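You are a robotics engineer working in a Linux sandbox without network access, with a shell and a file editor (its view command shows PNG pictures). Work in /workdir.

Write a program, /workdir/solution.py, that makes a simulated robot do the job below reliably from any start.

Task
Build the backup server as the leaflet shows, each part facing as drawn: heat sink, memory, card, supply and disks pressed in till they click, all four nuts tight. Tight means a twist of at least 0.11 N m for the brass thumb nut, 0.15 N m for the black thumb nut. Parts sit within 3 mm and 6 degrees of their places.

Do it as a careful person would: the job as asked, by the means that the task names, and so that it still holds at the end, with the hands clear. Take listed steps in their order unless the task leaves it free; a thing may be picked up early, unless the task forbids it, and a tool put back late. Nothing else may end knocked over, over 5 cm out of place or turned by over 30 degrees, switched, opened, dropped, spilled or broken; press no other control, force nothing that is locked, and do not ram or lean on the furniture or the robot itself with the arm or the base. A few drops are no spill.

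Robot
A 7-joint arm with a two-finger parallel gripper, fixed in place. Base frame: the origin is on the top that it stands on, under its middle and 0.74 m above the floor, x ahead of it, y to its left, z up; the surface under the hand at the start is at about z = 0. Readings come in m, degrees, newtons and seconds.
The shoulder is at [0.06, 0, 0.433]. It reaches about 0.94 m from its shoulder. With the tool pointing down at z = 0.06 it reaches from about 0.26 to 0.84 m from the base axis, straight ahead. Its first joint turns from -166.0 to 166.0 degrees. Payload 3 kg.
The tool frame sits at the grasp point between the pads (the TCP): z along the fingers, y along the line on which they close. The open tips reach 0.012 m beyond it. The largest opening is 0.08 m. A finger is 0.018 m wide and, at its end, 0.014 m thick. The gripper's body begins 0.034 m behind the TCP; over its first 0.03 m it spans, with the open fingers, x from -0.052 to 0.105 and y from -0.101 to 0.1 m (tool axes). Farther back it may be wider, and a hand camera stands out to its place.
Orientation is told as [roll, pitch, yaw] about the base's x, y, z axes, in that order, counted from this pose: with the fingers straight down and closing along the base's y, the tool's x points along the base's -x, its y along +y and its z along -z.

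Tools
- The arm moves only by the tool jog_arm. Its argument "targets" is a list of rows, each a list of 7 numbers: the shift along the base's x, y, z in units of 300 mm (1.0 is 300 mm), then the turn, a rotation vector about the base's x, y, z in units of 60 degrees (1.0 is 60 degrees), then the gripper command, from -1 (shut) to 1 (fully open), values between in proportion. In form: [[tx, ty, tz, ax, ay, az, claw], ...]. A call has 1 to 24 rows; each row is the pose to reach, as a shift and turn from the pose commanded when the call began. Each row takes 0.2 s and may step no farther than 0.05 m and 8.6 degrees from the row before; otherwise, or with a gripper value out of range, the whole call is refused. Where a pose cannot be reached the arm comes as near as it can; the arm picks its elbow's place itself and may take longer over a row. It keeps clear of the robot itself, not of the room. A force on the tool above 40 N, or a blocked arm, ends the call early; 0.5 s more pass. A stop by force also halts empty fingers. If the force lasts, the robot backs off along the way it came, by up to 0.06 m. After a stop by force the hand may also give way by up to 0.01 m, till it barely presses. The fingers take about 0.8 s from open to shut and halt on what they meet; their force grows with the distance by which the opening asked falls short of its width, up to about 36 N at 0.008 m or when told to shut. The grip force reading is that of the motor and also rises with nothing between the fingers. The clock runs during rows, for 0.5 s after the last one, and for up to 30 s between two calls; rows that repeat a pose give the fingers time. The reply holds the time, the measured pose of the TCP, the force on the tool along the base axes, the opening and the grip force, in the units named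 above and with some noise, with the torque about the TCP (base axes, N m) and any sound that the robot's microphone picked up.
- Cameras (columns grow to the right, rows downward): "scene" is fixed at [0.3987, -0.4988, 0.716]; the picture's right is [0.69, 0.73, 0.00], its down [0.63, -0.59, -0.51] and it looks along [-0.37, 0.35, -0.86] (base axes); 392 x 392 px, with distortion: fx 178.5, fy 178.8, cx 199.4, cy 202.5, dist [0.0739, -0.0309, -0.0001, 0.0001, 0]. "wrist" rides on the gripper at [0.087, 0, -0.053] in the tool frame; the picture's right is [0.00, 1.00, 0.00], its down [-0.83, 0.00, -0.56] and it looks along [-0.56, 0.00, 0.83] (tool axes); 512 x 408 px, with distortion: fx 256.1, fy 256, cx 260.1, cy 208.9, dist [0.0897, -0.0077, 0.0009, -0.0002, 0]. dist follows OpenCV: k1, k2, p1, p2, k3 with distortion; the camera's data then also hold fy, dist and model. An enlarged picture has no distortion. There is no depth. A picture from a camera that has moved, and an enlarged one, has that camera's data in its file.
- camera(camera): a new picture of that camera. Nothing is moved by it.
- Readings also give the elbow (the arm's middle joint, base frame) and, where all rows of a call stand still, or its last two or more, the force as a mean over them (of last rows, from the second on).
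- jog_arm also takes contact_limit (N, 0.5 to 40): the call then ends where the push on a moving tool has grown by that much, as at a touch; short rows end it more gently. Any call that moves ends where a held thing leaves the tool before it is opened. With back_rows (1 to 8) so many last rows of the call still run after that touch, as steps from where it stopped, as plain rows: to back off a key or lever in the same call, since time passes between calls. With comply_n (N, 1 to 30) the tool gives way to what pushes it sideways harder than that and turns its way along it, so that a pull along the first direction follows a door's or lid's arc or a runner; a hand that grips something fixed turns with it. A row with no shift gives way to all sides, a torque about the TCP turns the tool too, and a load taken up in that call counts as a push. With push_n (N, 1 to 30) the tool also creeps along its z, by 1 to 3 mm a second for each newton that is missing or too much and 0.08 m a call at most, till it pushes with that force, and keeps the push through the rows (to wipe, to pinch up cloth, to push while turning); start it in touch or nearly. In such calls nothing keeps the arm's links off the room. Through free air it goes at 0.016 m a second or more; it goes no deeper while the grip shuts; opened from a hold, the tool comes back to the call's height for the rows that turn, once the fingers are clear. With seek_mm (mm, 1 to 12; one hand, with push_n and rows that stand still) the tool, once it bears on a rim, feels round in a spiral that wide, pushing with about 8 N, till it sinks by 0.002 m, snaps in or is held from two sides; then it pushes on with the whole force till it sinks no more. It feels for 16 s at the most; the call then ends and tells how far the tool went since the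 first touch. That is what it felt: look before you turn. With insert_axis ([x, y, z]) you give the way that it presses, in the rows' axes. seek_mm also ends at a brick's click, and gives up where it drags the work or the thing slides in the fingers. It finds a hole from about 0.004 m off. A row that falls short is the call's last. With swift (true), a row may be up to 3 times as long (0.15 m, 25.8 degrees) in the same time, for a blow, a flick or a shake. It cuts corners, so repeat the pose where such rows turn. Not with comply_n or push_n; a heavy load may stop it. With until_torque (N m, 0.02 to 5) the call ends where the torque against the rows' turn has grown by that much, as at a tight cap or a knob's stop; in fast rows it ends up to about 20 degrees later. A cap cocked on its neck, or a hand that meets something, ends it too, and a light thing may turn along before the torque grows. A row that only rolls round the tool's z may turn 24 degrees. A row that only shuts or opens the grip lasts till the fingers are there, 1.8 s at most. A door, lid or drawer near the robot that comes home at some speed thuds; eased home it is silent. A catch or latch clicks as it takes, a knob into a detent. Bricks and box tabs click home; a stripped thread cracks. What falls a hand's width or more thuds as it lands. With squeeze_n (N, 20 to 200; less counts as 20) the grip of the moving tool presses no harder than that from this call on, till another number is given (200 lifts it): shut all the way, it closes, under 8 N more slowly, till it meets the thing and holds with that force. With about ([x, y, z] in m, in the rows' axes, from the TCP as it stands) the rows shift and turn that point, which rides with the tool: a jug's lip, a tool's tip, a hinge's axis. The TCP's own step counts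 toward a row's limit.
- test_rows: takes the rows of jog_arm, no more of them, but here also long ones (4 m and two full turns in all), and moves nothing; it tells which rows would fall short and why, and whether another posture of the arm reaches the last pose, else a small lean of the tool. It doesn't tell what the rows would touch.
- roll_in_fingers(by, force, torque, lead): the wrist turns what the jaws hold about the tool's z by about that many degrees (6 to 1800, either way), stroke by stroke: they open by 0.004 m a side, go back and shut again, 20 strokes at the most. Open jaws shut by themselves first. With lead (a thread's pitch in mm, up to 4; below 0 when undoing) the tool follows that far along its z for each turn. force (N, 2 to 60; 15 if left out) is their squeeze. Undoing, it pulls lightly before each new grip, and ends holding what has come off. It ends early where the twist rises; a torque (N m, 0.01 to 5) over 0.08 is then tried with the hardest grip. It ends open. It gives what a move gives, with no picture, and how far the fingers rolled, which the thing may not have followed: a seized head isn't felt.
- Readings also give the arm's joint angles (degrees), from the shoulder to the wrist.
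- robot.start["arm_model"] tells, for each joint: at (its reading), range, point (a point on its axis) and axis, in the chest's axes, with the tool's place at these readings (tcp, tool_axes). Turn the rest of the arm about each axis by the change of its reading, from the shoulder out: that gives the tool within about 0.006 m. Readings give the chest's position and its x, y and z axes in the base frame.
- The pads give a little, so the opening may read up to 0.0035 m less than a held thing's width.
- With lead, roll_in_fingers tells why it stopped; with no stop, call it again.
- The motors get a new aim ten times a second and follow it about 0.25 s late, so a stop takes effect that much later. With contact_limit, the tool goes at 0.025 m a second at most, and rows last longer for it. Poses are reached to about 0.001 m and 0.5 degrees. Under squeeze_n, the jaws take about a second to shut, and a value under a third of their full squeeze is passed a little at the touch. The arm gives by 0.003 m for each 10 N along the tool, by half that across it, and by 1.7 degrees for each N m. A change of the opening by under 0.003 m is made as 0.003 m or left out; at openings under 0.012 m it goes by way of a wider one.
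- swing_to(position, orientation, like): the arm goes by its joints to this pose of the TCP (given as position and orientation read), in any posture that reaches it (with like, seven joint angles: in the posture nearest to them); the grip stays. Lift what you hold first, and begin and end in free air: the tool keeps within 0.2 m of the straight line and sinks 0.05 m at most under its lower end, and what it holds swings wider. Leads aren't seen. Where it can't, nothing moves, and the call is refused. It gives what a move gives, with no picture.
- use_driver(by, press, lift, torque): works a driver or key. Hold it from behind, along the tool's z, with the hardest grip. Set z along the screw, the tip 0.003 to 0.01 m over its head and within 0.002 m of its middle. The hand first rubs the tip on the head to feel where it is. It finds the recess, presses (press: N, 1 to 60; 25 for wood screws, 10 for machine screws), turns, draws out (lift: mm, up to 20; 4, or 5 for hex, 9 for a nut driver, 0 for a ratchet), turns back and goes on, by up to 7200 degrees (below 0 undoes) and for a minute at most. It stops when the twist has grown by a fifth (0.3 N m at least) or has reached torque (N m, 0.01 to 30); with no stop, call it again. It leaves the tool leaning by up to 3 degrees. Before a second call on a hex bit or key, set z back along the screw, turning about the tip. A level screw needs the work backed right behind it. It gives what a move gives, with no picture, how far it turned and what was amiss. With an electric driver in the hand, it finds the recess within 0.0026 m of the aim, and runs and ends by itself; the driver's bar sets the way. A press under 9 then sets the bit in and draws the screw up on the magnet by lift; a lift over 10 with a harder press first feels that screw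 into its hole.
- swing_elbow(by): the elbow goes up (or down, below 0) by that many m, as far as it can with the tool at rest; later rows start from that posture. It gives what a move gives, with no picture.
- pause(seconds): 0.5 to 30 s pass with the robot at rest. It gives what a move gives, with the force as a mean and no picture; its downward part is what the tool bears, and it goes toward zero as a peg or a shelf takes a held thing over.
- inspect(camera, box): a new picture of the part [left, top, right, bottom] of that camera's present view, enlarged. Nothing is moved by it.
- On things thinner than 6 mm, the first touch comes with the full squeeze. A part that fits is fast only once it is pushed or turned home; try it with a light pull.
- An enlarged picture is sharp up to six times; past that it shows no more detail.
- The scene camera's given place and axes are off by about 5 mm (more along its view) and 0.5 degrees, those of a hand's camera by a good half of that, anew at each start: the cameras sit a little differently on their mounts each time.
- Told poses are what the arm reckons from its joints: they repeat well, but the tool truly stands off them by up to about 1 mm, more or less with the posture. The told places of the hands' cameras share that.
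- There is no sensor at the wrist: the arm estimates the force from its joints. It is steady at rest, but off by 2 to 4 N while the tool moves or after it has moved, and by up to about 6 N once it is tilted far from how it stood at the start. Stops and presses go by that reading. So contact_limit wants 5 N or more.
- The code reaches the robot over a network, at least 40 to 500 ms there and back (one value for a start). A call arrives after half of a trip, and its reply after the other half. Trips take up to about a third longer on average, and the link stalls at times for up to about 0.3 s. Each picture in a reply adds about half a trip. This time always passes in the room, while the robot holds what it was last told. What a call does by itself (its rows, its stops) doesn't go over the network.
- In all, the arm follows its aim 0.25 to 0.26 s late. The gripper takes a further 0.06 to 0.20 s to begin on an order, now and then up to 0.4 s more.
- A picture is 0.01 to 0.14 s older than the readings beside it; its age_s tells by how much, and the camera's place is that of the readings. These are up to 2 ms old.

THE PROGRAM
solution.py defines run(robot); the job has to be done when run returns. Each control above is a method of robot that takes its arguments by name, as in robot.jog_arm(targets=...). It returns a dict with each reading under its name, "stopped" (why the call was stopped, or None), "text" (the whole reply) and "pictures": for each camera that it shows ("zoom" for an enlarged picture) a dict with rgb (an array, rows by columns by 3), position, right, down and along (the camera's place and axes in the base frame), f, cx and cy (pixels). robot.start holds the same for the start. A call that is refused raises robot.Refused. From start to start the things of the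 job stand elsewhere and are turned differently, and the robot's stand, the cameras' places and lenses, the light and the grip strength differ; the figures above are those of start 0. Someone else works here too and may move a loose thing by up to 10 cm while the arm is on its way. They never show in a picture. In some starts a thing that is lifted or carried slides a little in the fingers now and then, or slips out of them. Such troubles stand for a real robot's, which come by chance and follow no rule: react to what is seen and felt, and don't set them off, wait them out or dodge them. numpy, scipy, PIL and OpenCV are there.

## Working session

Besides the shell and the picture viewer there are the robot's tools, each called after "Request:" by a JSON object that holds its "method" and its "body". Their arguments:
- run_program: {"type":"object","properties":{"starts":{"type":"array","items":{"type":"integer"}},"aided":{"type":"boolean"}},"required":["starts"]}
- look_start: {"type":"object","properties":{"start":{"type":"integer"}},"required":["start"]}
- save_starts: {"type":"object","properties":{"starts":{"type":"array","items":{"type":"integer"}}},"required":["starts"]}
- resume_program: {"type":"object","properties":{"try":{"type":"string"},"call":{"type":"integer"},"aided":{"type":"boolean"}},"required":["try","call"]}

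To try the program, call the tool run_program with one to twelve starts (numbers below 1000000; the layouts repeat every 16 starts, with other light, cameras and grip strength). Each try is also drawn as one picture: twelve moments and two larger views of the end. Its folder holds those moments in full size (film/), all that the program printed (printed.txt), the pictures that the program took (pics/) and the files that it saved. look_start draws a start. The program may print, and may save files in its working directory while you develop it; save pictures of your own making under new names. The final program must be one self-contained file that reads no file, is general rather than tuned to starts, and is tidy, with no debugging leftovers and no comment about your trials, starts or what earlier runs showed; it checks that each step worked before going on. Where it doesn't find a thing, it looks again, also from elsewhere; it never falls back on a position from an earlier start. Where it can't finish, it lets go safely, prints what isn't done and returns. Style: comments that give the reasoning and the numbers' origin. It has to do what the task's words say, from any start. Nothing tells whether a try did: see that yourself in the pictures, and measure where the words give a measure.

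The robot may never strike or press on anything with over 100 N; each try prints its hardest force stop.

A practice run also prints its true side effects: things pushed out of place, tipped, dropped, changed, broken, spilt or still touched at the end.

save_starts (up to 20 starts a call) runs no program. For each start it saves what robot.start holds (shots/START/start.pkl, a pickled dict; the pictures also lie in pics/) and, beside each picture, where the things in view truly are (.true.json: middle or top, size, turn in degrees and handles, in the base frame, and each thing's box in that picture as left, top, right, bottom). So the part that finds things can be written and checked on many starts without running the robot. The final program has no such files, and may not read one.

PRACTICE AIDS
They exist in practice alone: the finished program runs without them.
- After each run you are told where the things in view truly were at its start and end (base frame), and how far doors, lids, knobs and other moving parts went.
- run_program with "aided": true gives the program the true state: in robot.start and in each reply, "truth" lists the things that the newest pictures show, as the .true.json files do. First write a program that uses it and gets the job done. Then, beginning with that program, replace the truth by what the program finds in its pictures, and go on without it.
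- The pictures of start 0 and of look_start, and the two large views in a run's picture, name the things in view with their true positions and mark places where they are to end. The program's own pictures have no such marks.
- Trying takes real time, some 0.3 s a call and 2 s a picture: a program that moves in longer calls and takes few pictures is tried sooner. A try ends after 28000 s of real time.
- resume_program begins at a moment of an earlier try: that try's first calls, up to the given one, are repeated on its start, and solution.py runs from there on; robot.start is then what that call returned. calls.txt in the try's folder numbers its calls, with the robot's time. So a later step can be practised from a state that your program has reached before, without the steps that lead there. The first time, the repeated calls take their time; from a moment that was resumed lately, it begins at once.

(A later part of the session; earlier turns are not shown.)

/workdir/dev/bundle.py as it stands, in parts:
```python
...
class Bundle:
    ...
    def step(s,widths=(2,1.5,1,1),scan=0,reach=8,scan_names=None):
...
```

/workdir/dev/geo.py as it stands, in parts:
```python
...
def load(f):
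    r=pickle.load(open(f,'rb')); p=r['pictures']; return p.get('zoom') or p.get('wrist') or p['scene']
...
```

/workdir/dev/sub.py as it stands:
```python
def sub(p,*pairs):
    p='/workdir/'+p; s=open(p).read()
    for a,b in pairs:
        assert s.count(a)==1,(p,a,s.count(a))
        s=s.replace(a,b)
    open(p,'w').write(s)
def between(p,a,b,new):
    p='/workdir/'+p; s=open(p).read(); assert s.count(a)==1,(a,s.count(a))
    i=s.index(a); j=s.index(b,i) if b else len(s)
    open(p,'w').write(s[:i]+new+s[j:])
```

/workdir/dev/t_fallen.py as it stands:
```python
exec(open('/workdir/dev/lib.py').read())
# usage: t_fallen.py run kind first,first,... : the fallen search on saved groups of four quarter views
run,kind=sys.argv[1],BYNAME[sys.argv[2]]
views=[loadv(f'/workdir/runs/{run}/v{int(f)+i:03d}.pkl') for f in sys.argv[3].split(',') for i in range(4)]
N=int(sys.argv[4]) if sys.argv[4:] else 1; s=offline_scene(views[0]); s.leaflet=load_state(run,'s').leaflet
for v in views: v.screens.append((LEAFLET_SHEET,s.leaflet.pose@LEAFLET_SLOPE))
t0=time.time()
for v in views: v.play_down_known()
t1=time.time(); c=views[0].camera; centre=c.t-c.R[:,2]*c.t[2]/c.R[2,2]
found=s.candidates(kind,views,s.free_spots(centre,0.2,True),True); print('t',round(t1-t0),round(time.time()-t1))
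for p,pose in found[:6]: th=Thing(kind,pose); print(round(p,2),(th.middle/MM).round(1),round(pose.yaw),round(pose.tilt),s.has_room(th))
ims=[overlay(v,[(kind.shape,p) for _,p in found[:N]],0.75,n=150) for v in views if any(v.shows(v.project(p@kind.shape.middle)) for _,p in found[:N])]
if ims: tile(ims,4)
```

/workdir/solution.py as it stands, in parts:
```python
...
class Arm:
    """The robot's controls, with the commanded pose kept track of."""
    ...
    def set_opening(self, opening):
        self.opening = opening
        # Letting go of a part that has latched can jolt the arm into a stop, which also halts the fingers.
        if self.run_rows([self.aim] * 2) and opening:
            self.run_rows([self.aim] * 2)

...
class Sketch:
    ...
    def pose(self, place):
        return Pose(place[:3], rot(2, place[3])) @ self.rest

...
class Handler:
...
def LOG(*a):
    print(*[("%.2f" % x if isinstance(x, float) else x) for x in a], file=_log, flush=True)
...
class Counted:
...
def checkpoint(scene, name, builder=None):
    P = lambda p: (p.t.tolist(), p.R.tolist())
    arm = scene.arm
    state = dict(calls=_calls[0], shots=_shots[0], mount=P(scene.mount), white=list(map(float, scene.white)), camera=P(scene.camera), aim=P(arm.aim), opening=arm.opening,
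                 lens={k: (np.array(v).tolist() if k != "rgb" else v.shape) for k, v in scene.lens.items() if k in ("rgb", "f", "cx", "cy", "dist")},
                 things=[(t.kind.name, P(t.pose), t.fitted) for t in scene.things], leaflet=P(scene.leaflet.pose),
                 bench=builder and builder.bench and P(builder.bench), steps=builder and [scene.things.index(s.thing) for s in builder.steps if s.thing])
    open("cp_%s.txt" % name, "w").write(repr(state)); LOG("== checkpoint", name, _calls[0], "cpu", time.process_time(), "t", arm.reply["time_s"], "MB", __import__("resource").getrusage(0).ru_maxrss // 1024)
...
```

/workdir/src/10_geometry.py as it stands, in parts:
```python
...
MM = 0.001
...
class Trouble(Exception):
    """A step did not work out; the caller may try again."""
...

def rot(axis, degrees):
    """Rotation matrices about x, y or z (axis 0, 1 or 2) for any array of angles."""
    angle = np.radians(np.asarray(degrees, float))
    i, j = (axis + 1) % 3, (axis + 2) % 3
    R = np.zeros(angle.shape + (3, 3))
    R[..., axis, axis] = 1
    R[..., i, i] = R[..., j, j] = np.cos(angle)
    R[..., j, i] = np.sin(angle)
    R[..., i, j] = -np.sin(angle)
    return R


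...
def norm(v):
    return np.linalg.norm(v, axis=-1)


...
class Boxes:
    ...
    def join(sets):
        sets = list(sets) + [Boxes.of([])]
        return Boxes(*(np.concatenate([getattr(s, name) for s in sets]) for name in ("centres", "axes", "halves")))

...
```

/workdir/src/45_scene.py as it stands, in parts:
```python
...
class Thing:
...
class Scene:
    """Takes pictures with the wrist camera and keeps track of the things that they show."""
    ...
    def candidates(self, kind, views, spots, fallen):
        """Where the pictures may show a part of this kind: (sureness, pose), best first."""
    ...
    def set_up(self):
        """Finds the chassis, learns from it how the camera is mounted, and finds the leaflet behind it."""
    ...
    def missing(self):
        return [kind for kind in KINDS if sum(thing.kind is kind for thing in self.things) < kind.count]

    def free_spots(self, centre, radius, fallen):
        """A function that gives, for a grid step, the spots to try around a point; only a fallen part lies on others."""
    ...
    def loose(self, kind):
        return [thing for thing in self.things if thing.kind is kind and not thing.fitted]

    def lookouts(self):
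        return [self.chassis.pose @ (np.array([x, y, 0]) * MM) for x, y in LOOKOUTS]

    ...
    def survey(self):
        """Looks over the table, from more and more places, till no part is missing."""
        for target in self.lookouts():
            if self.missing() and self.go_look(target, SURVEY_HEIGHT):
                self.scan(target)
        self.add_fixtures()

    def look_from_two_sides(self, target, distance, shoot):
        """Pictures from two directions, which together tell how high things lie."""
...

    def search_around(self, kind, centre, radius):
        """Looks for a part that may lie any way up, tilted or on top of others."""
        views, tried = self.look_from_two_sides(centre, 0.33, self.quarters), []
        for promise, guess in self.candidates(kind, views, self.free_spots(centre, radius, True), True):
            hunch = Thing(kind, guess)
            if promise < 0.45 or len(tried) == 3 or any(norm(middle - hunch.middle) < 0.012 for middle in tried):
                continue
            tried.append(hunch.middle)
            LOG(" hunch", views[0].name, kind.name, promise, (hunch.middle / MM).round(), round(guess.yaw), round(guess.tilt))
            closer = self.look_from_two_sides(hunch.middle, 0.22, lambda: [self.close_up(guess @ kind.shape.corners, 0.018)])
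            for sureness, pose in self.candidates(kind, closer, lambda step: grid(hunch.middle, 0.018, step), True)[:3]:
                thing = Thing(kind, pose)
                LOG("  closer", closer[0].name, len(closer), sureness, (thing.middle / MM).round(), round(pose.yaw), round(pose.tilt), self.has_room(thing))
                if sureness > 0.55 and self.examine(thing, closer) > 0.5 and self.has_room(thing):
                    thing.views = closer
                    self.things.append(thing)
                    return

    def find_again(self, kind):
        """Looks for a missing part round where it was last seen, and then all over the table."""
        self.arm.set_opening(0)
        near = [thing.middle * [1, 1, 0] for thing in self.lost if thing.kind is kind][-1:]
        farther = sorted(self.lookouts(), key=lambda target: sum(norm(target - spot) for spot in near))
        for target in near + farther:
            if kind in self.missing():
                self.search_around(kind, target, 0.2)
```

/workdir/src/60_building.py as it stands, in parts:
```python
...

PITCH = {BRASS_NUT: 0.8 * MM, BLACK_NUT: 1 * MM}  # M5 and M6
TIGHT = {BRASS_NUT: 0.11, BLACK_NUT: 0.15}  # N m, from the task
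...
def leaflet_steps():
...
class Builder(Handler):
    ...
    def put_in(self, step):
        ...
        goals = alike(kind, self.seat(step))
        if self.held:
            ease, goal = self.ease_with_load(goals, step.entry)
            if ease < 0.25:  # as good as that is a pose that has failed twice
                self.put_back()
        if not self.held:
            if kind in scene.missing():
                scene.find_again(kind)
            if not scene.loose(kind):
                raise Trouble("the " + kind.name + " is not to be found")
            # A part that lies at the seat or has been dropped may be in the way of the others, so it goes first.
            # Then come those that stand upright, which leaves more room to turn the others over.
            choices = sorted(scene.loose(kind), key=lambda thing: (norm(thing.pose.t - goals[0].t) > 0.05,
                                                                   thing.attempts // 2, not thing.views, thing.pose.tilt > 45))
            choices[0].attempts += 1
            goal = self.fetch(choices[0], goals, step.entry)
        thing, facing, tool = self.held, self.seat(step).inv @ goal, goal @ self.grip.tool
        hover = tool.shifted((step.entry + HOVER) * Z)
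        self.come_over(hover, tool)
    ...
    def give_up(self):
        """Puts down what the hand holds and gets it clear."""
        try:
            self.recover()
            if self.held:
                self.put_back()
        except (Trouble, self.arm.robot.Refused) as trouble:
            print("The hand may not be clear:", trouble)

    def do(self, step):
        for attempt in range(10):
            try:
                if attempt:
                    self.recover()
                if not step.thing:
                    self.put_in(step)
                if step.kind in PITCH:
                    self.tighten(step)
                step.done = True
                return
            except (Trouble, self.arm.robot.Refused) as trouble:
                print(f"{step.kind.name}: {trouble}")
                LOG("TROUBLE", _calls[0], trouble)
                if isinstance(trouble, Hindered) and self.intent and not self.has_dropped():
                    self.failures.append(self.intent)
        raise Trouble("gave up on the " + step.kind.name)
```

```bash
cd /workdir && export OPENBLAS_NUM_THREADS=1 && cat > /tmp/e5.py <<'E'
exec(open('/workdir/dev/sub.py').read())
sub('src/10_geometry.py',('''def rot(axis, degrees):''','''class Lost(Trouble):
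    """A part is nowhere to be seen, so another try is of no use."""


def rot(axis, degrees):'''))
sub('src/45_scene.py',('''    def search_around(self, kind, centre, radius):
        """Looks for a part that may lie any way up, tilted or on top of others."""
        views, tried = self.look_from_two_sides(centre, 0.33, self.quarters), []
        for promise, guess in self.candidates(kind, views, self.free_spots(centre, radius, True), True):
            hunch = Thing(kind, guess)
            if promise < 0.45 or len(tried) == 3 or any(norm(middle - hunch.middle) < 0.012 for middle in tried):
''','''    def search_around(self, kind, centre, tried):
        """Looks for a part that may lie any way up, tilted or on top of others; `tried` lists the false hunches."""
        views, most = self.look_from_two_sides(centre, 0.33, self.quarters), len(tried) + 3
        for promise, guess in self.candidates(kind, views, self.free_spots(centre, 0.2, True), True):
            hunch = Thing(kind, guess)
            if promise < 0.45 or len(tried) == most or any(norm(middle - hunch.middle) < 0.012 for middle in tried):
'''))
between('src/45_scene.py','    def find_again(',None,'''    def find_again(self, kind):
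        """Looks for a missing part round where it was last seen. If it is needed now, the search goes on all over."""
        self.arm.set_opening(0)
        near = [thing.middle * [1, 1, 0] for thing in self.lost if thing.kind is kind][-1:]
        farther, tried = sorted(self.lookouts(), key=lambda target: sum(norm(target - spot) for spot in near)), []
        for target in near + farther[:2 if self.loose(kind) else None]:
            if kind in self.missing():
                self.search_around(kind, target, tried)
        if not self.loose(kind):
            raise Lost("the " + kind.name + " is not to be found")
''')
sub('src/60_building.py',('''            if not scene.loose(kind):
                raise Trouble("the " + kind.name + " is not to be found")
''',''),
('''            except (Trouble, self.arm.robot.Refused) as trouble:
                print(f"{step.kind.name}: {trouble}")
''','''            except Lost:
                raise
            except (Trouble, self.arm.robot.Refused) as trouble:
                print(f"{step.kind.name}: {trouble}")
'''),('for attempt in range(10):','for attempt in range(ATTEMPTS):'),
('''PITCH = {''','''ATTEMPTS = 10  # at each step
PITCH = {'''))
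E
python3 /tmp/e5.py; cat > dev/p_drop.py <<'E'
# practice only: lets parts go on purpose to try the recovery
import traceback
ATTEMPTS = 6
_plan = dict(rows=None, armed=False)
_run_rows, _swing, _pick = Arm.run_rows, Arm.swing, Handler.pick
def _drop(arm, poses):
    _plan["rows"] = None; wide = min(arm.width + 0.014, 0.08)
    _run_rows(arm, poses + [poses[-1]] * 2, [0] * max(len(poses) - 3, 0) + [wide] * (min(len(poses), 3) + 2))
    LOG("DROP", _calls[0], arm.pose.t / MM)
    arm.set_opening(0); arm.has_lost_load = True
    raise Trouble("forced drop")
def _rows(self, poses, openings=None, **options):
    if _plan["armed"] and _plan["b"].held: _plan["armed"] = False; _plan["rows"] = _plan["n"]
    if _plan["rows"] is not None:
        if options or openings: _plan["rows"] = None
        elif _plan["rows"] <= len(poses): _drop(self, poses[:max(_plan["rows"], 1)])
        else: _plan["rows"] -= len(poses)
    return _run_rows(self, poses, openings, **options)
def _swing2(self, goal):
    if _plan["rows"] is not None and _plan["r"].random() < 0.6:
        _swing(self, self.q + (goal - self.q) * _plan["r"].uniform(0.1, 0.9)); _drop(self, [self.aim])
    return _swing(self, goal)
Arm.run_rows, Arm.swing = _rows, _swing2
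Builder.tighten = lambda self, step: None
def run(robot):
    seed = int(robot.start["pictures"]["scene"]["rgb"].sum()); r = np.random.default_rng(seed)
    robot = Counted(robot); scene = Scene(Arm(robot)); b = Builder(scene); steps = b.steps = leaflet_steps(); _plan.update(b=b, r=r)
    scene.set_up(); scene.survey(); checkpoint(scene, "s", b)
    first = GROUP(robot.start, seed)
    out = []
    for i in range(11) if first else [0, 8] + list(range(11, 20)):
        if i == 4 and not steps[3].done or i > 17 and not steps[17].done or i and not steps[0].done: continue
        _plan.update(rows=None, armed=r.random() < (0.25 if i in (0, 8) else 0.7), n=int(r.uniform(4, 14) if r.random() < 0.35 else r.uniform(14, 34)))
        t0 = scene.arm.reply["time_s"]; LOG("STEP", i, steps[i].kind.name, _plan["armed"], _plan["n"])
        try: b.do(steps[i])
        except Exception as e:
            LOG("FAILED", i, traceback.format_exc()[-700:] if not isinstance(e, Trouble) else e)
            _plan.update(rows=None, armed=False)
            try: b.give_up()
            except Exception: LOG(traceback.format_exc()[-500:]); break
        out.append("%d%s%d" % (i, "+" if steps[i].done else "-", scene.arm.reply["time_s"] - t0)); checkpoint(scene, str(i), b)
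    print(" ".join(out))
GROUP = lambda start, seed: seed % 2
_print = print
def print(*a, **k):
    if k or a and str(a[0])[:1] == "0": _print(*a, **k)
E
python3 - <<'E'
import pickle
print([(s,int(pickle.load(open(f'/workdir/shots/{s}/start.pkl','rb'))['pictures']['scene']['rgb'].sum())%2) for s in range(16)])
E
dev/mk.sh dev/p_drop.py; python3 -m pyflakes solution.py 2>&1 | head; free -m | head -2
```

```text
[(0, 0), (1, 1), (2, 0), (3, 0), (4, 1), (5, 1), (6, 1), (7, 1), (8, 0), (9, 1), (10, 1), (11, 0), (12, 1), (13, 0), (14, 1), (15, 0)]
built
python3.13: No module named pyflakes
               total        used        free      shared  buff/cache   available
Mem:            3984         425        3431          13         377        3559
```

```bash
cd /workdir && export OPENBLAS_NUM_THREADS=1 && cat > dev/lint.py <<'E'
import ast,builtins,sys,symtable,re
f=sys.argv[1]; src=open(f).read(); top=symtable.symtable(src,f,'exec'); defined={s.get_name() for s in top.get_symbols() if s.is_assigned() or s.is_imported() or s.is_namespace()}|set(dir(builtins))
def walk(t):
    for s in t.get_symbols():
        if s.is_global() and s.is_referenced() and s.get_name() not in defined: print('undefined',s.get_name(),'in',t.get_name())
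        if t.get_type()=='function' and s.is_local() and not s.is_referenced() and not s.is_parameter() and s.get_name()!='_' and not any(s.get_name() in c.get_frees() for c in t.get_children() if c.get_type()=='function'): print('unused',s.get_name(),'in',t.get_name())
    for c in t.get_children(): walk(c)
walk(top)
tree=ast.parse(src); stored={n.attr for n in ast.walk(tree) if isinstance(n,ast.Attribute) and isinstance(n.ctx,ast.Store)}|{n.name for n in ast.walk(tree) if isinstance(n,(ast.FunctionDef,ast.ClassDef))}|{n.id for n in ast.walk(tree) if isinstance(n,ast.Name) and isinstance(n.ctx,ast.Store)}
for n in ast.walk(tree):
    if isinstance(n,ast.Attribute) and isinstance(n.value,(ast.Name,ast.Attribute)) and getattr(n.value,'id',getattr(n.value,'attr','')) in('self','scene','arm','thing','grip','kind','step','view') and n.attr not in stored: print('attr?',n.attr,n.lineno)
for name in sorted(stored):
    if len(re.findall(r'\b'+name+r'\b',src))==1 and not name.startswith('_'): print('once',name)
E
python3 dev/lint.py solution.py | tr '\n' ';'; /usr/bin/env bash -c 'python3 - <<E
import sys,resource; sys.argv=["x","036_start7","blue disk","110,123"]
exec(open("/workdir/dev/t_fallen.py").read()); print(resource.getrusage(0).ru_maxrss//1024)
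E' | tail -1; grep -h "checkpoint 19" runs/036_start0/log.txt; python3 -c "
import pickle;print(int(pickle.load(open('/workdir/shots/10/start.pkl','rb'))['pictures']['scene']['rgb'].sum()))"
```

```text
unused name in genexpr;unused half in fingers;unused steps in fingers;unused bearings in routes;unused radii in routes;unused bulge in routes;unused level in routes;unused lean in routes;unused i in genexpr;unused spread in outline;unused plain in clues;unused hue in clues;unused saturation in clues;unused brightness in clues;unused i in genexpr;unused half in quarters;unused turn in stopovers;unused point in stopovers;unused side in stroke_room;once STATE;once Y;once restore;229
== checkpoint 19 1160 cpu 115.22 t 2180.20 MB 310
43905953
```

```bash
cd /workdir && ls && cat dev/p_drop.py && cat dev/mk.sh && wc -l src/*.py
```

```text
dev
pics
runs
shots
solution.py
src
src_033
src_034
src_036
start0
# practice only: lets parts go on purpose to try the recovery
import traceback
ATTEMPTS = 6
_plan = dict(rows=None, armed=False)
_run_rows, _swing, _pick = Arm.run_rows, Arm.swing, Handler.pick
def _drop(arm, poses):
    _plan["rows"] = None; wide = min(arm.width + 0.014, 0.08)
    _run_rows(arm, poses + [poses[-1]] * 2, [0] * max(len(poses) - 3, 0) + [wide] * (min(len(poses), 3) + 2))
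    LOG("DROP", _calls[0], arm.pose.t / MM)
    arm.set_opening(0); arm.has_lost_load = True
    raise Trouble("forced drop")
def _rows(self, poses, openings=None, **options):
    if _plan["armed"] and _plan["b"].held: _plan["armed"] = False; _plan["rows"] = _plan["n"]
    if _plan["rows"] is not None:
        if options or openings: _plan["rows"] = None
        elif _plan["rows"] <= len(poses): _drop(self, poses[:max(_plan["rows"], 1)])
        else: _plan["rows"] -= len(poses)
    return _run_rows(self, poses, openings, **options)
def _swing2(self, goal):
    if _plan["rows"] is not None and _plan["r"].random() < 0.6:
        _swing(self, self.q + (goal - self.q) * _plan["r"].uniform(0.1, 0.9)); _drop(self, [self.aim])
    return _swing(self, goal)
Arm.run_rows, Arm.swing = _rows, _swing2
Builder.tighten = lambda self, step: None
def run(robot):
    seed = int(robot.start["pictures"]["scene"]["rgb"].sum()); r = np.random.default_rng(seed)
    robot = Counted(robot); scene = Scene(Arm(robot)); b = Builder(scene); steps = b.steps = leaflet_steps(); _plan.update(b=b, r=r)
    scene.set_up(); scene.survey(); checkpoint(scene, "s", b)
    first = GROUP(robot.start, seed)
    out = []
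    for i in range(11) if first else [0, 8] + list(range(11, 20)):
        if i == 4 and not steps[3].done or i > 17 and not steps[17].done or i and not steps[0].done: continue
        _plan.update(rows=None, armed=r.random() < (0.25 if i in (0, 8) else 0.7), n=int(r.uniform(4, 14) if r.random() < 0.35 else r.uniform(14, 34)))
        t0 = scene.arm.reply["time_s"]; LOG("STEP", i, steps[i].kind.name, _plan["armed"], _plan["n"])
        try: b.do(steps[i])
        except Exception as e:
            LOG("FAILED", i, traceback.format_exc()[-700:] if not isinstance(e, Trouble) else e)
            _plan.update(rows=None, armed=False)
            try: b.give_up()
            except Exception: LOG(traceback.format_exc()[-500:]); break
        out.append("%d%s%d" % (i, "+" if steps[i].done else "-", scene.arm.reply["time_s"] - t0)); checkpoint(scene, str(i), b)
    print(" ".join(out))
GROUP = lambda start, seed: seed % 2
_print = print
def print(*a, **k):
    if k or a and str(a[0])[:1] == "0": _print(*a, **k)
#!/bin/bash
# usage: mk.sh program.py [run folder] [checkpoint] ; builds a development solution.py
cd /workdir; cat src/*.py dev/debug.py > solution.py
if [ -n "$2" ]; then echo "STATE = $(cat runs/$2/cp_$3.txt)" >> solution.py; grep -o "'calls': [0-9]*" runs/$2/cp_$3.txt; else echo "STATE = None" >> solution.py; fi
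cat $1 >> solution.py; (cd /tmp; python3 /workdir/solution.py) && echo built
   149 src/10_geometry.py
   423 src/20_arm.py
   464 src/30_vision.py
   158 src/40_parts.py
   385 src/45_scene.py
   405 src/50_handling.py
   288 src/60_building.py
    36 src/70_main.py
  2308 total
```

```bash
cd /workdir && sed -i 's/^GROUP = lambda start, seed: seed % 2/GROUP = lambda start, seed: seed % 2 and seed != 43905953/' dev/p_drop.py && dev/mk.sh dev/p_drop.py && cp -r src src_038
```

```text
built
```

Request:
{"method": "run_program", "body": {"starts": [5,6,10,12,14,3,11,15], "aided": true}}

```text
start 5: the program ran to its end; ended at 2347 s after 1650 calls; force stops 2, the hardest at 61 N; side effects: none; picture: runs/038_start5/film.png
truly, at the start (base frame, m): server chassis middle [0.32, -0.042, 0.065], turned -94.0 degrees; mainboard middle [0.365, 0.335, 0.02], turned -90.0 degrees; processor middle [0.21, 0.365, 0.019], turned -90.0 degrees; cooling fan middle [0.275, -0.255, 0.033], turned -90.0 degrees; cooling fan middle [0.275, -0.31, 0.033], turned -90.0 degrees; clamp bar middle [0.388, -0.468, 0.013], turned -93.0 degrees; brass thumb nut middle [0.113, 0.349, 0.009], turned 108.0 degrees; brass thumb nut middle [0.111, 0.242, 0.009], turned -139.0 degrees; heat sink middle [0.21, 0.295, 0.024], turned -90.0 degrees; memory module middle [0.41, 0.195, 0.023], turned -90.0 degrees; memory module middle [0.36, 0.195, 0.023], turned -90.0 degrees; network card middle [0.295, 0.195, 0.031], turned -90.0 degrees; power supply middle [0.187, -0.298, 0.028], turned -90.0 degrees; hard disk middle [0.391, -0.275, 0.068], turned -90.0 degrees; hard disk middle [0.345, -0.275, 0.068], turned -90.0 degrees; hard disk middle [0.437, -0.275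, 0.068], turned -90.0 degrees
truly, at the end (base frame, m): server chassis middle [0.321, -0.043, 0.065], turned -94.0 degrees; mainboard middle [0.294, 0.041, 0.027], turned -94.0 degrees; processor middle [0.21, 0.365, 0.019], turned -90.0 degrees; cooling fan middle [0.275, -0.255, 0.033], turned -90.0 degrees; cooling fan middle [0.275, -0.31, 0.033], turned -90.0 degrees; clamp bar middle [0.317, -0.119, 0.114], turned 86.0 degrees; brass thumb nut middle [0.113, 0.349, 0.009], turned 108.0 degrees; brass thumb nut middle [0.111, 0.242, 0.009], turned -139.0 degrees; heat sink middle [0.21, 0.295, 0.024], turned -90.0 degrees; memory module middle [0.41, 0.195, 0.023], turned -90.0 degrees; memory module middle [0.36, 0.195, 0.023], turned -90.0 degrees; network card middle [0.295, 0.195, 0.031], turned -90.0 degrees; power supply middle [0.401, 0.036, 0.028], turned -94.0 degrees; hard disk middle [0.328, -0.144, 0.068], turned -94.0 degrees; hard disk middle [0.325, -0.332, 0.042], turned 169.0 degrees; hard disk middle [0.38, -0.148, 0.068], turned -94.0 degrees
0+55 8+137 11+271 12+193 13+133 14+46 15-399 16+160 17+174 18+81 19-587

start 6: the program ran to its end; ended at 2847 s after 1923 calls; force stops 0; side effects: none; picture: runs/038_start6/film.png
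truly, at the start (base frame, m): server chassis middle [0.314, 0.056, 0.065], turned -93.0 degrees; mainboard middle [0.366, 0.439, 0.02], turned -90.0 degrees; processor middle [0.21, 0.468, 0.019], turned -90.0 degrees; cooling fan middle [0.275, -0.155, 0.033], turned -90.0 degrees; cooling fan middle [0.275, -0.21, 0.033], turned -90.0 degrees; clamp bar middle [0.368, -0.366, 0.013], turned 79.0 degrees; brass thumb nut middle [0.112, 0.279, 0.009], turned -104.0 degrees; brass thumb nut middle [0.207, 0.283, 0.019], turned -90.0 degrees; heat sink middle [0.211, 0.398, 0.024], turned -90.0 degrees; memory module middle [0.412, 0.299, 0.023], turned -90.0 degrees; memory module middle [0.362, 0.299, 0.023], turned -90.0 degrees; network card middle [0.297, 0.298, 0.031], turned -90.0 degrees; power supply middle [0.187, -0.198, 0.028], turned -90.0 degrees; hard disk middle [0.391, -0.175, 0.068], turned -90.0 degrees; hard disk middle [0.345, -0.175, 0.068], turned -90.0 degrees; hard disk middle [0.437, -0.175, 0.068], turned -90.0 degrees
truly, at the end (base frame, m): server chassis middle [0.315, 0.054, 0.065], turned -93.0 degrees; processor middle [0.209, 0.461, 0.019], turned -82.0 degrees; cooling fan middle [0.274, -0.153, 0.033], turned -89.0 degrees; clamp bar middle [0.312, -0.023, 0.114], turned 87.0 degrees; brass thumb nut middle [0.112, 0.279, 0.009], turned -104.0 degrees; brass thumb nut middle [0.207, 0.283, 0.019], turned -90.0 degrees; heat sink middle [0.211, 0.398, 0.024], turned -90.0 degrees; hard disk middle [0.298, -0.045, 0.068], turned -93.0 degrees; hard disk middle [0.272, -0.044, 0.068], turned -93.0 degrees; hard disk middle [0.376, -0.049, 0.068], turned -93.0 degrees; hard disk middle [0.281, -0.229, 0.038], turned 78.0 degrees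; hard disk middle [0.35, -0.048, 0.068], turned -93.0 degrees; hard disk middle [0.247, -0.042, 0.068], turned -94.0 degrees; electronics board middle [0.296, 0.383, 0.008], turned -90.0 degrees
0+127 8+64 11+64 12+130 13+148 14-852 15+164 16+748 17-403

start 10: the program ran to its end; ended at 1314 s after 789 calls; force stops 0; side effects: none; picture: runs/038_start10/film.png
truly, at the start (base frame, m): server chassis middle [0.32, 0.015, 0.065], turned -85.0 degrees; mainboard middle [0.365, 0.385, 0.02], turned -90.0 degrees; processor middle [0.21, 0.415, 0.019], turned -90.0 degrees; cooling fan middle [0.3, -0.352, 0.033], turned 105.0 degrees; cooling fan middle [0.275, -0.299, 0.033], turned -70.0 degrees; clamp bar middle [0.325, -0.418, 0.013], turned -90.0 degrees; brass thumb nut middle [0.088, 0.299, 0.009], turned 80.0 degrees; brass thumb nut middle [0.205, 0.23, 0.019], turned -90.0 degrees; heat sink middle [0.21, 0.345, 0.024], turned -90.0 degrees; memory module middle [0.41, 0.245, 0.023], turned -90.0 degrees; memory module middle [0.36, 0.245, 0.023], turned -90.0 degrees; network card middle [0.295, 0.245, 0.031], turned -90.0 degrees; power supply middle [0.187, -0.248, 0.028], turned -90.0 degrees; hard disk middle [0.391, -0.225, 0.068], turned -90.0 degrees; hard disk middle [0.345, -0.225, 0.068], turned -90.0 degrees; hard disk middle [0.437, -0.225, 0.068], turned -90.0 degrees
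truly, at the end (base frame, m): server chassis middle [0.321, 0.013, 0.065], turned -86.0 degrees; mainboard middle [0.282, 0.093, 0.027], turned -86.0 degrees; processor middle [0.21, 0.415, 0.019], turned -90.0 degrees; cooling fan middle [0.3, -0.352, 0.033], turned 105.0 degrees; cooling fan middle [0.275, -0.299, 0.033], turned -70.0 degrees; clamp bar middle [0.329, -0.063, 0.114], turned -86.0 degrees; brass thumb nut middle [0.088, 0.299, 0.009], turned 80.0 degrees; brass thumb nut middle [0.205, 0.23, 0.019], turned -90.0 degrees; heat sink middle [0.21, 0.345, 0.024], turned -90.0 degrees; memory module middle [0.41, 0.245, 0.023], turned -90.0 degrees; memory module middle [0.36, 0.245, 0.023], turned -90.0 degrees; network card middle [0.295, 0.245, 0.031], turned -90.0 degrees; power supply middle [0.389, 0.103, 0.028], turned -86.0 degrees; hard disk middle [0.395, -0.082, 0.068], turned -85.0 degrees; hard disk middle [0.369, -0.084, 0.068], turned -85.0 degrees; hard disk middle [0.317, -0.088, 0.068], turned -85.0 degrees
0+206 8+62 11+161 12+69 13+143 14+136 15+56 16+57 17+122 18+58 19+122

start 12: the program ran to its end; ended at 2032 s after 1442 calls; force stops 0; side effects: none; picture: runs/038_start12/film.png
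truly, at the start (base frame, m): server chassis middle [0.323, 0.054, 0.065], turned -92.0 degrees; mainboard middle [0.365, 0.435, 0.02], turned -90.0 degrees; processor middle [0.21, 0.465, 0.019], turned -90.0 degrees; cooling fan middle [0.275, -0.155, 0.033], turned -90.0 degrees; cooling fan middle [0.273, -0.237, 0.033], turned 73.0 degrees; clamp bar middle [0.325, -0.368, 0.013], turned -90.0 degrees; brass thumb nut middle [0.205, 0.33, 0.019], turned -90.0 degrees; brass thumb nut middle [0.205, 0.28, 0.019], turned -90.0 degrees; memory module middle [0.41, 0.295, 0.023], turned -90.0 degrees; memory module middle [0.36, 0.295, 0.023], turned -90.0 degrees; network card middle [0.295, 0.295, 0.031], turned -90.0 degrees; power supply middle [0.187, -0.198, 0.028], turned -90.0 degrees; hard disk middle [0.391, -0.175, 0.068], turned -90.0 degrees; hard disk middle [0.345, -0.175, 0.068], turned -90.0 degrees; hard disk middle [0.437, -0.175, 0.068], turned -90.0 degrees; hard disk middle [0.437, -0.28, 0.068], turned -90.0 degrees
truly, at the end (base frame, m): server chassis middle [0.323, 0.053, 0.065], turned -92.0 degrees; mainboard middle [0.294, 0.138, 0.027], turned -92.0 degrees; processor middle [0.21, 0.465, 0.019], turned -90.0 degrees; cooling fan middle [0.275, -0.151, 0.033], turned -90.0 degrees; cooling fan middle [0.272, -0.233, 0.033], turned 72.0 degrees; clamp bar middle [0.365, 0.433, 0.109], turned -2.0 degrees; brass thumb nut middle [0.205, 0.33, 0.019], turned -90.0 degrees; brass thumb nut middle [0.205, 0.28, 0.019], turned -90.0 degrees; memory module middle [0.41, 0.295, 0.023], turned -90.0 degrees; memory module middle [0.36, 0.295, 0.023], turned -90.0 degrees; network card middle [0.295, 0.295, 0.031], turned -90.0 degrees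; power supply middle [0.401, 0.135, 0.028], turned -93.0 degrees; hard disk middle [0.308, -0.046, 0.068], turned -92.0 degrees; hard disk middle [0.359, -0.048, 0.068], turned -92.0 degrees; hard disk middle [0.476, 0.005, 0.032], turned -180.0 degrees; hard disk middle [0.256, -0.044, 0.068], turned -93.0 degrees
0+39 8+47 11+218 12+194 13+364 14+199 15+265 16-337 17-283

start 14: the program ran to its end; ended at 2265 s after 1611 calls; force stops 0; side effects: none; picture: runs/038_start14/film.png
truly, at the start (base frame, m): server chassis middle [0.273, 0.022, 0.065], turned -89.0 degrees; mainboard middle [0.315, 0.385, 0.02], turned -90.0 degrees; cooling fan middle [0.225, -0.205, 0.033], turned -90.0 degrees; cooling fan middle [0.246, -0.295, 0.033], turned 127.0 degrees; clamp bar middle [0.262, -0.427, 0.013], turned -103.0 degrees; heat sink middle [0.018, 0.345, 0.016], turned 143.0 degrees; memory module middle [0.36, 0.245, 0.023], turned -90.0 degrees; memory module middle [0.31, 0.245, 0.023], turned -90.0 degrees; network card middle [0.245, 0.245, 0.031], turned -90.0 degrees; power supply middle [0.137, -0.248, 0.028], turned -90.0 degrees; hard disk middle [0.341, -0.225, 0.068], turned -90.0 degrees; hard disk middle [0.295, -0.225, 0.068], turned -90.0 degrees; hard disk middle [0.387, -0.225, 0.068], turned -90.0 degrees; hard disk middle [0.387, -0.33, 0.068], turned -90.0 degrees; hard disk middle [0.341, -0.33, 0.068], turned -90.0 degrees; hard disk middle [0.295, -0.33, 0.068], turned -90.0 degrees
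truly, at the end (base frame, m): server chassis middle [0.272, 0.022, 0.065], turned -89.0 degrees; mainboard middle [0.238, 0.102, 0.027], turned -89.0 degrees; processor middle [0.207, 0.07, 0.023], turned -92.0 degrees; cooling fan middle [0.324, 0.01, 0.033], turned -89.0 degrees; cooling fan middle [0.224, 0.009, 0.033], turned 91.0 degrees; clamp bar middle [0.262, -0.427, 0.013], turned -104.0 degrees; brass thumb nut middle [0.282, 0.051, 0.034], turned 103.0 degrees; brass thumb nut middle [0.187, 0.155, 0.034], turned -110.0 degrees; heat sink middle [0.315, 0.385, 0.024], turned -89.0 degrees; memory module middle [0.288, 0.119, 0.033], turned -89.0 degrees; memory module middle [0.265, 0.119, 0.033], turned -88.0 degrees; power supply middle [0.378, 0.083, 0.042], turned 56.0 degrees; hard disk middle [0.341, -0.225, 0.068], turned -90.0 degrees; hard disk middle [0.295, -0.225, 0.068], turned -90.0 degrees; hard disk middle [0.387, -0.225, 0.068], turned -90.0 degrees; hard disk middle [0.387, -0.33, 0.068], turned -90.0 degrees
0+49 1+52 2+278 3+124 4-750 5+65 6+59 7-464 8-91 9+159 10+49

start 3: the program ran to its end; ended at 1882 s after 1353 calls; force stops 2, the hardest at 57 N; side effects: none; picture: runs/038_start3/film.png
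truly, at the start (base frame, m): server chassis middle [0.298, -0.046, 0.065], turned -90.0 degrees; mainboard middle [0.353, 0.343, 0.02], turned -89.0 degrees; processor middle [0.197, 0.369, 0.019], turned -89.0 degrees; cooling fan middle [0.275, -0.255, 0.033], turned -90.0 degrees; cooling fan middle [0.275, -0.31, 0.033], turned -90.0 degrees; clamp bar middle [0.325, -0.468, 0.013], turned -90.0 degrees; brass thumb nut middle [0.195, 0.234, 0.019], turned -89.0 degrees; brass thumb nut middle [0.197, 0.184, 0.019], turned -89.0 degrees; heat sink middle [0.199, 0.299, 0.024], turned -89.0 degrees; memory module middle [0.401, 0.204, 0.023], turned -89.0 degrees; memory module middle [0.351, 0.203, 0.023], turned -89.0 degrees; network card middle [0.286, 0.201, 0.031], turned -89.0 degrees; power supply middle [0.187, -0.298, 0.028], turned -90.0 degrees; hard disk middle [0.391, -0.275, 0.068], turned -90.0 degrees; hard disk middle [0.345, -0.275, 0.068], turned -90.0 degrees; hard disk middle [0.437, -0.275, 0.068], turned -90.0 degrees
truly, at the end (base frame, m): server chassis middle [0.298, -0.046, 0.065], turned -90.0 degrees; mainboard middle [0.265, 0.035, 0.027], turned -90.0 degrees; processor middle [0.197, 0.369, 0.019], turned -89.0 degrees; cooling fan middle [0.255, -0.276, 0.024], turned 89.0 degrees; cooling fan middle [0.272, -0.327, 0.028], turned -91.0 degrees; clamp bar middle [0.301, -0.122, 0.114], turned -90.0 degrees; brass thumb nut middle [0.195, 0.234, 0.019], turned -89.0 degrees; brass thumb nut middle [0.197, 0.184, 0.019], turned -89.0 degrees; heat sink middle [0.199, 0.299, 0.024], turned -89.0 degrees; memory module middle [0.401, 0.204, 0.023], turned -89.0 degrees; memory module middle [0.351, 0.203, 0.023], turned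 -89.0 degrees; network card middle [0.286, 0.201, 0.031], turned -89.0 degrees; power supply middle [0.311, -0.259, 0.038], turned -85.0 degrees; hard disk middle [0.313, -0.146, 0.068], turned -90.0 degrees; hard disk middle [0.339, -0.146, 0.068], turned -90.0 degrees; hard disk middle [0.365, -0.146, 0.068], turned -90.0 degrees
0+123 8-622 11+74 12+172 13+46 14+152 15+269 16+52 17+39 18+111 19+133

start 11: the program ran to its end; ended at 3856 s after 2308 calls; force stops 0; side effects: none; picture: runs/038_start11/film.png
truly, at the start (base frame, m): server chassis middle [0.337, -0.055, 0.065], turned -91.0 degrees; mainboard middle [0.363, 0.345, 0.02], turned -89.0 degrees; cooling fan middle [0.302, -0.287, 0.033], turned 60.0 degrees; cooling fan middle [0.286, -0.384, 0.033], turned -108.0 degrees; clamp bar middle [0.355, -0.471, 0.013], turned -96.0 degrees; brass thumb nut middle [0.204, 0.239, 0.019], turned -89.0 degrees; brass thumb nut middle [0.205, 0.189, 0.019], turned -89.0 degrees; heat sink middle [0.209, 0.304, 0.024], turned -89.0 degrees; memory module middle [0.41, 0.206, 0.023], turned -89.0 degrees; memory module middle [0.36, 0.205, 0.023], turned -89.0 degrees; network card middle [0.295, 0.205, 0.031], turned -89.0 degrees; power supply middle [0.187, -0.298, 0.028], turned -90.0 degrees; hard disk middle [0.391, -0.275, 0.068], turned -90.0 degrees; hard disk middle [0.345, -0.275, 0.068], turned -90.0 degrees; hard disk middle [0.437, -0.275, 0.068], turned -90.0 degrees; hard disk middle [0.437, -0.38, 0.068], turned -90.0 degrees
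truly, at the end (base frame, m): server chassis middle [0.337, -0.055, 0.065], turned -92.0 degrees; mainboard middle [0.305, 0.028, 0.027], turned -92.0 degrees; processor middle [0.208, 0.374, 0.019], turned -89.0 degrees; cooling fan middle [0.258, -0.35, 0.016], turned 49.0 degrees; cooling fan middle [0.279, -0.421, 0.016], turned -131.0 degrees; clamp bar middle [0.336, -0.131, 0.114], turned -92.0 degrees; brass thumb nut middle [0.204, 0.239, 0.019], turned -89.0 degrees; brass thumb nut middle [0.205, 0.189, 0.019], turned -89.0 degrees; heat sink middle [0.209, 0.304, 0.024], turned -89.0 degrees; memory module middle [0.41, 0.206, 0.023], turned -89.0 degrees; memory module middle [0.36, 0.205, 0.023], turned -89.0 degrees; network card middle [0.295, 0.205, 0.031], turned -89.0 degrees; power supply middle [0.381, 0.321, 0.028], turned -91.0 degrees; hard disk middle [0.4, -0.157, 0.068], turned -92.0 degrees; hard disk middle [0.334, -0.326, 0.036], turned 176.0 degrees; hard disk middle [0.27, -0.153, 0.068], turned -91.0 degrees
0+149 8-1224 11+175 12+184 13+64 14+332 15-416 16+64 17+55 18+180 19-919

start 15: the program ran to its end; ended at 1107 s after 839 calls; force stops 0; side effects: none; picture: runs/038_start15/film.png
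truly, at the start (base frame, m): server chassis middle [0.314, 0.064, 0.065], turned -92.0 degrees; mainboard middle [0.365, 0.435, 0.02], turned -90.0 degrees; processor middle [0.21, 0.465, 0.019], turned -90.0 degrees; cooling fan middle [0.275, -0.155, 0.033], turned -90.0 degrees; cooling fan middle [0.275, -0.21, 0.033], turned -90.0 degrees; clamp bar middle [0.325, -0.368, 0.013], turned -90.0 degrees; brass thumb nut middle [0.205, 0.33, 0.019], turned -90.0 degrees; brass thumb nut middle [0.099, 0.288, 0.009], turned 110.0 degrees; heat sink middle [0.087, 0.349, 0.016], turned 102.0 degrees; memory module middle [0.41, 0.295, 0.023], turned -90.0 degrees; memory module middle [0.36, 0.295, 0.023], turned -90.0 degrees; network card middle [0.295, 0.295, 0.031], turned -90.0 degrees; power supply middle [0.187, -0.198, 0.028], turned -90.0 degrees; hard disk middle [0.391, -0.175, 0.068], turned -90.0 degrees; hard disk middle [0.345, -0.175, 0.068], turned -90.0 degrees; hard disk middle [0.437, -0.175, 0.068], turned -90.0 degrees
truly, at the end (base frame, m): server chassis middle [0.314, 0.064, 0.065], turned -92.0 degrees; mainboard middle [0.284, 0.146, 0.027], turned -92.0 degrees; cooling fan middle [0.365, 0.05, 0.033], turned -92.0 degrees; cooling fan middle [0.265, 0.054, 0.033], turned -92.0 degrees; brass thumb nut middle [0.236, 0.202, 0.034], turned -72.0 degrees; brass thumb nut middle [0.326, 0.093, 0.034], turned 136.0 degrees; heat sink middle [0.253, 0.116, 0.04], turned 88.0 degrees; memory module middle [0.313, 0.161, 0.033], turned -93.0 degrees; memory module middle [0.351, 0.252, 0.015], turned -105.0 degrees; network card middle [0.282, 0.199, 0.041], turned -92.0 degrees; power supply middle [0.392, 0.146, 0.028], turned -92.0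 degrees; hard disk middle [0.391, -0.175, 0.068], turned -90.0 degrees; hard disk middle [0.345, -0.175, 0.068], turned -90.0 degrees; hard disk middle [0.437, -0.175, 0.068], turned -90.0 degrees; black thumb nut middle [0.191, -0.348, 0.017], turned 84.0 degrees; black thumb nut middle [0.17, -0.297, 0.017], turned -173.0 degrees
0+42 1+36 2+171 3+191 4+71 5+126 6-145 7+96 8+48 9+59 10+37
```

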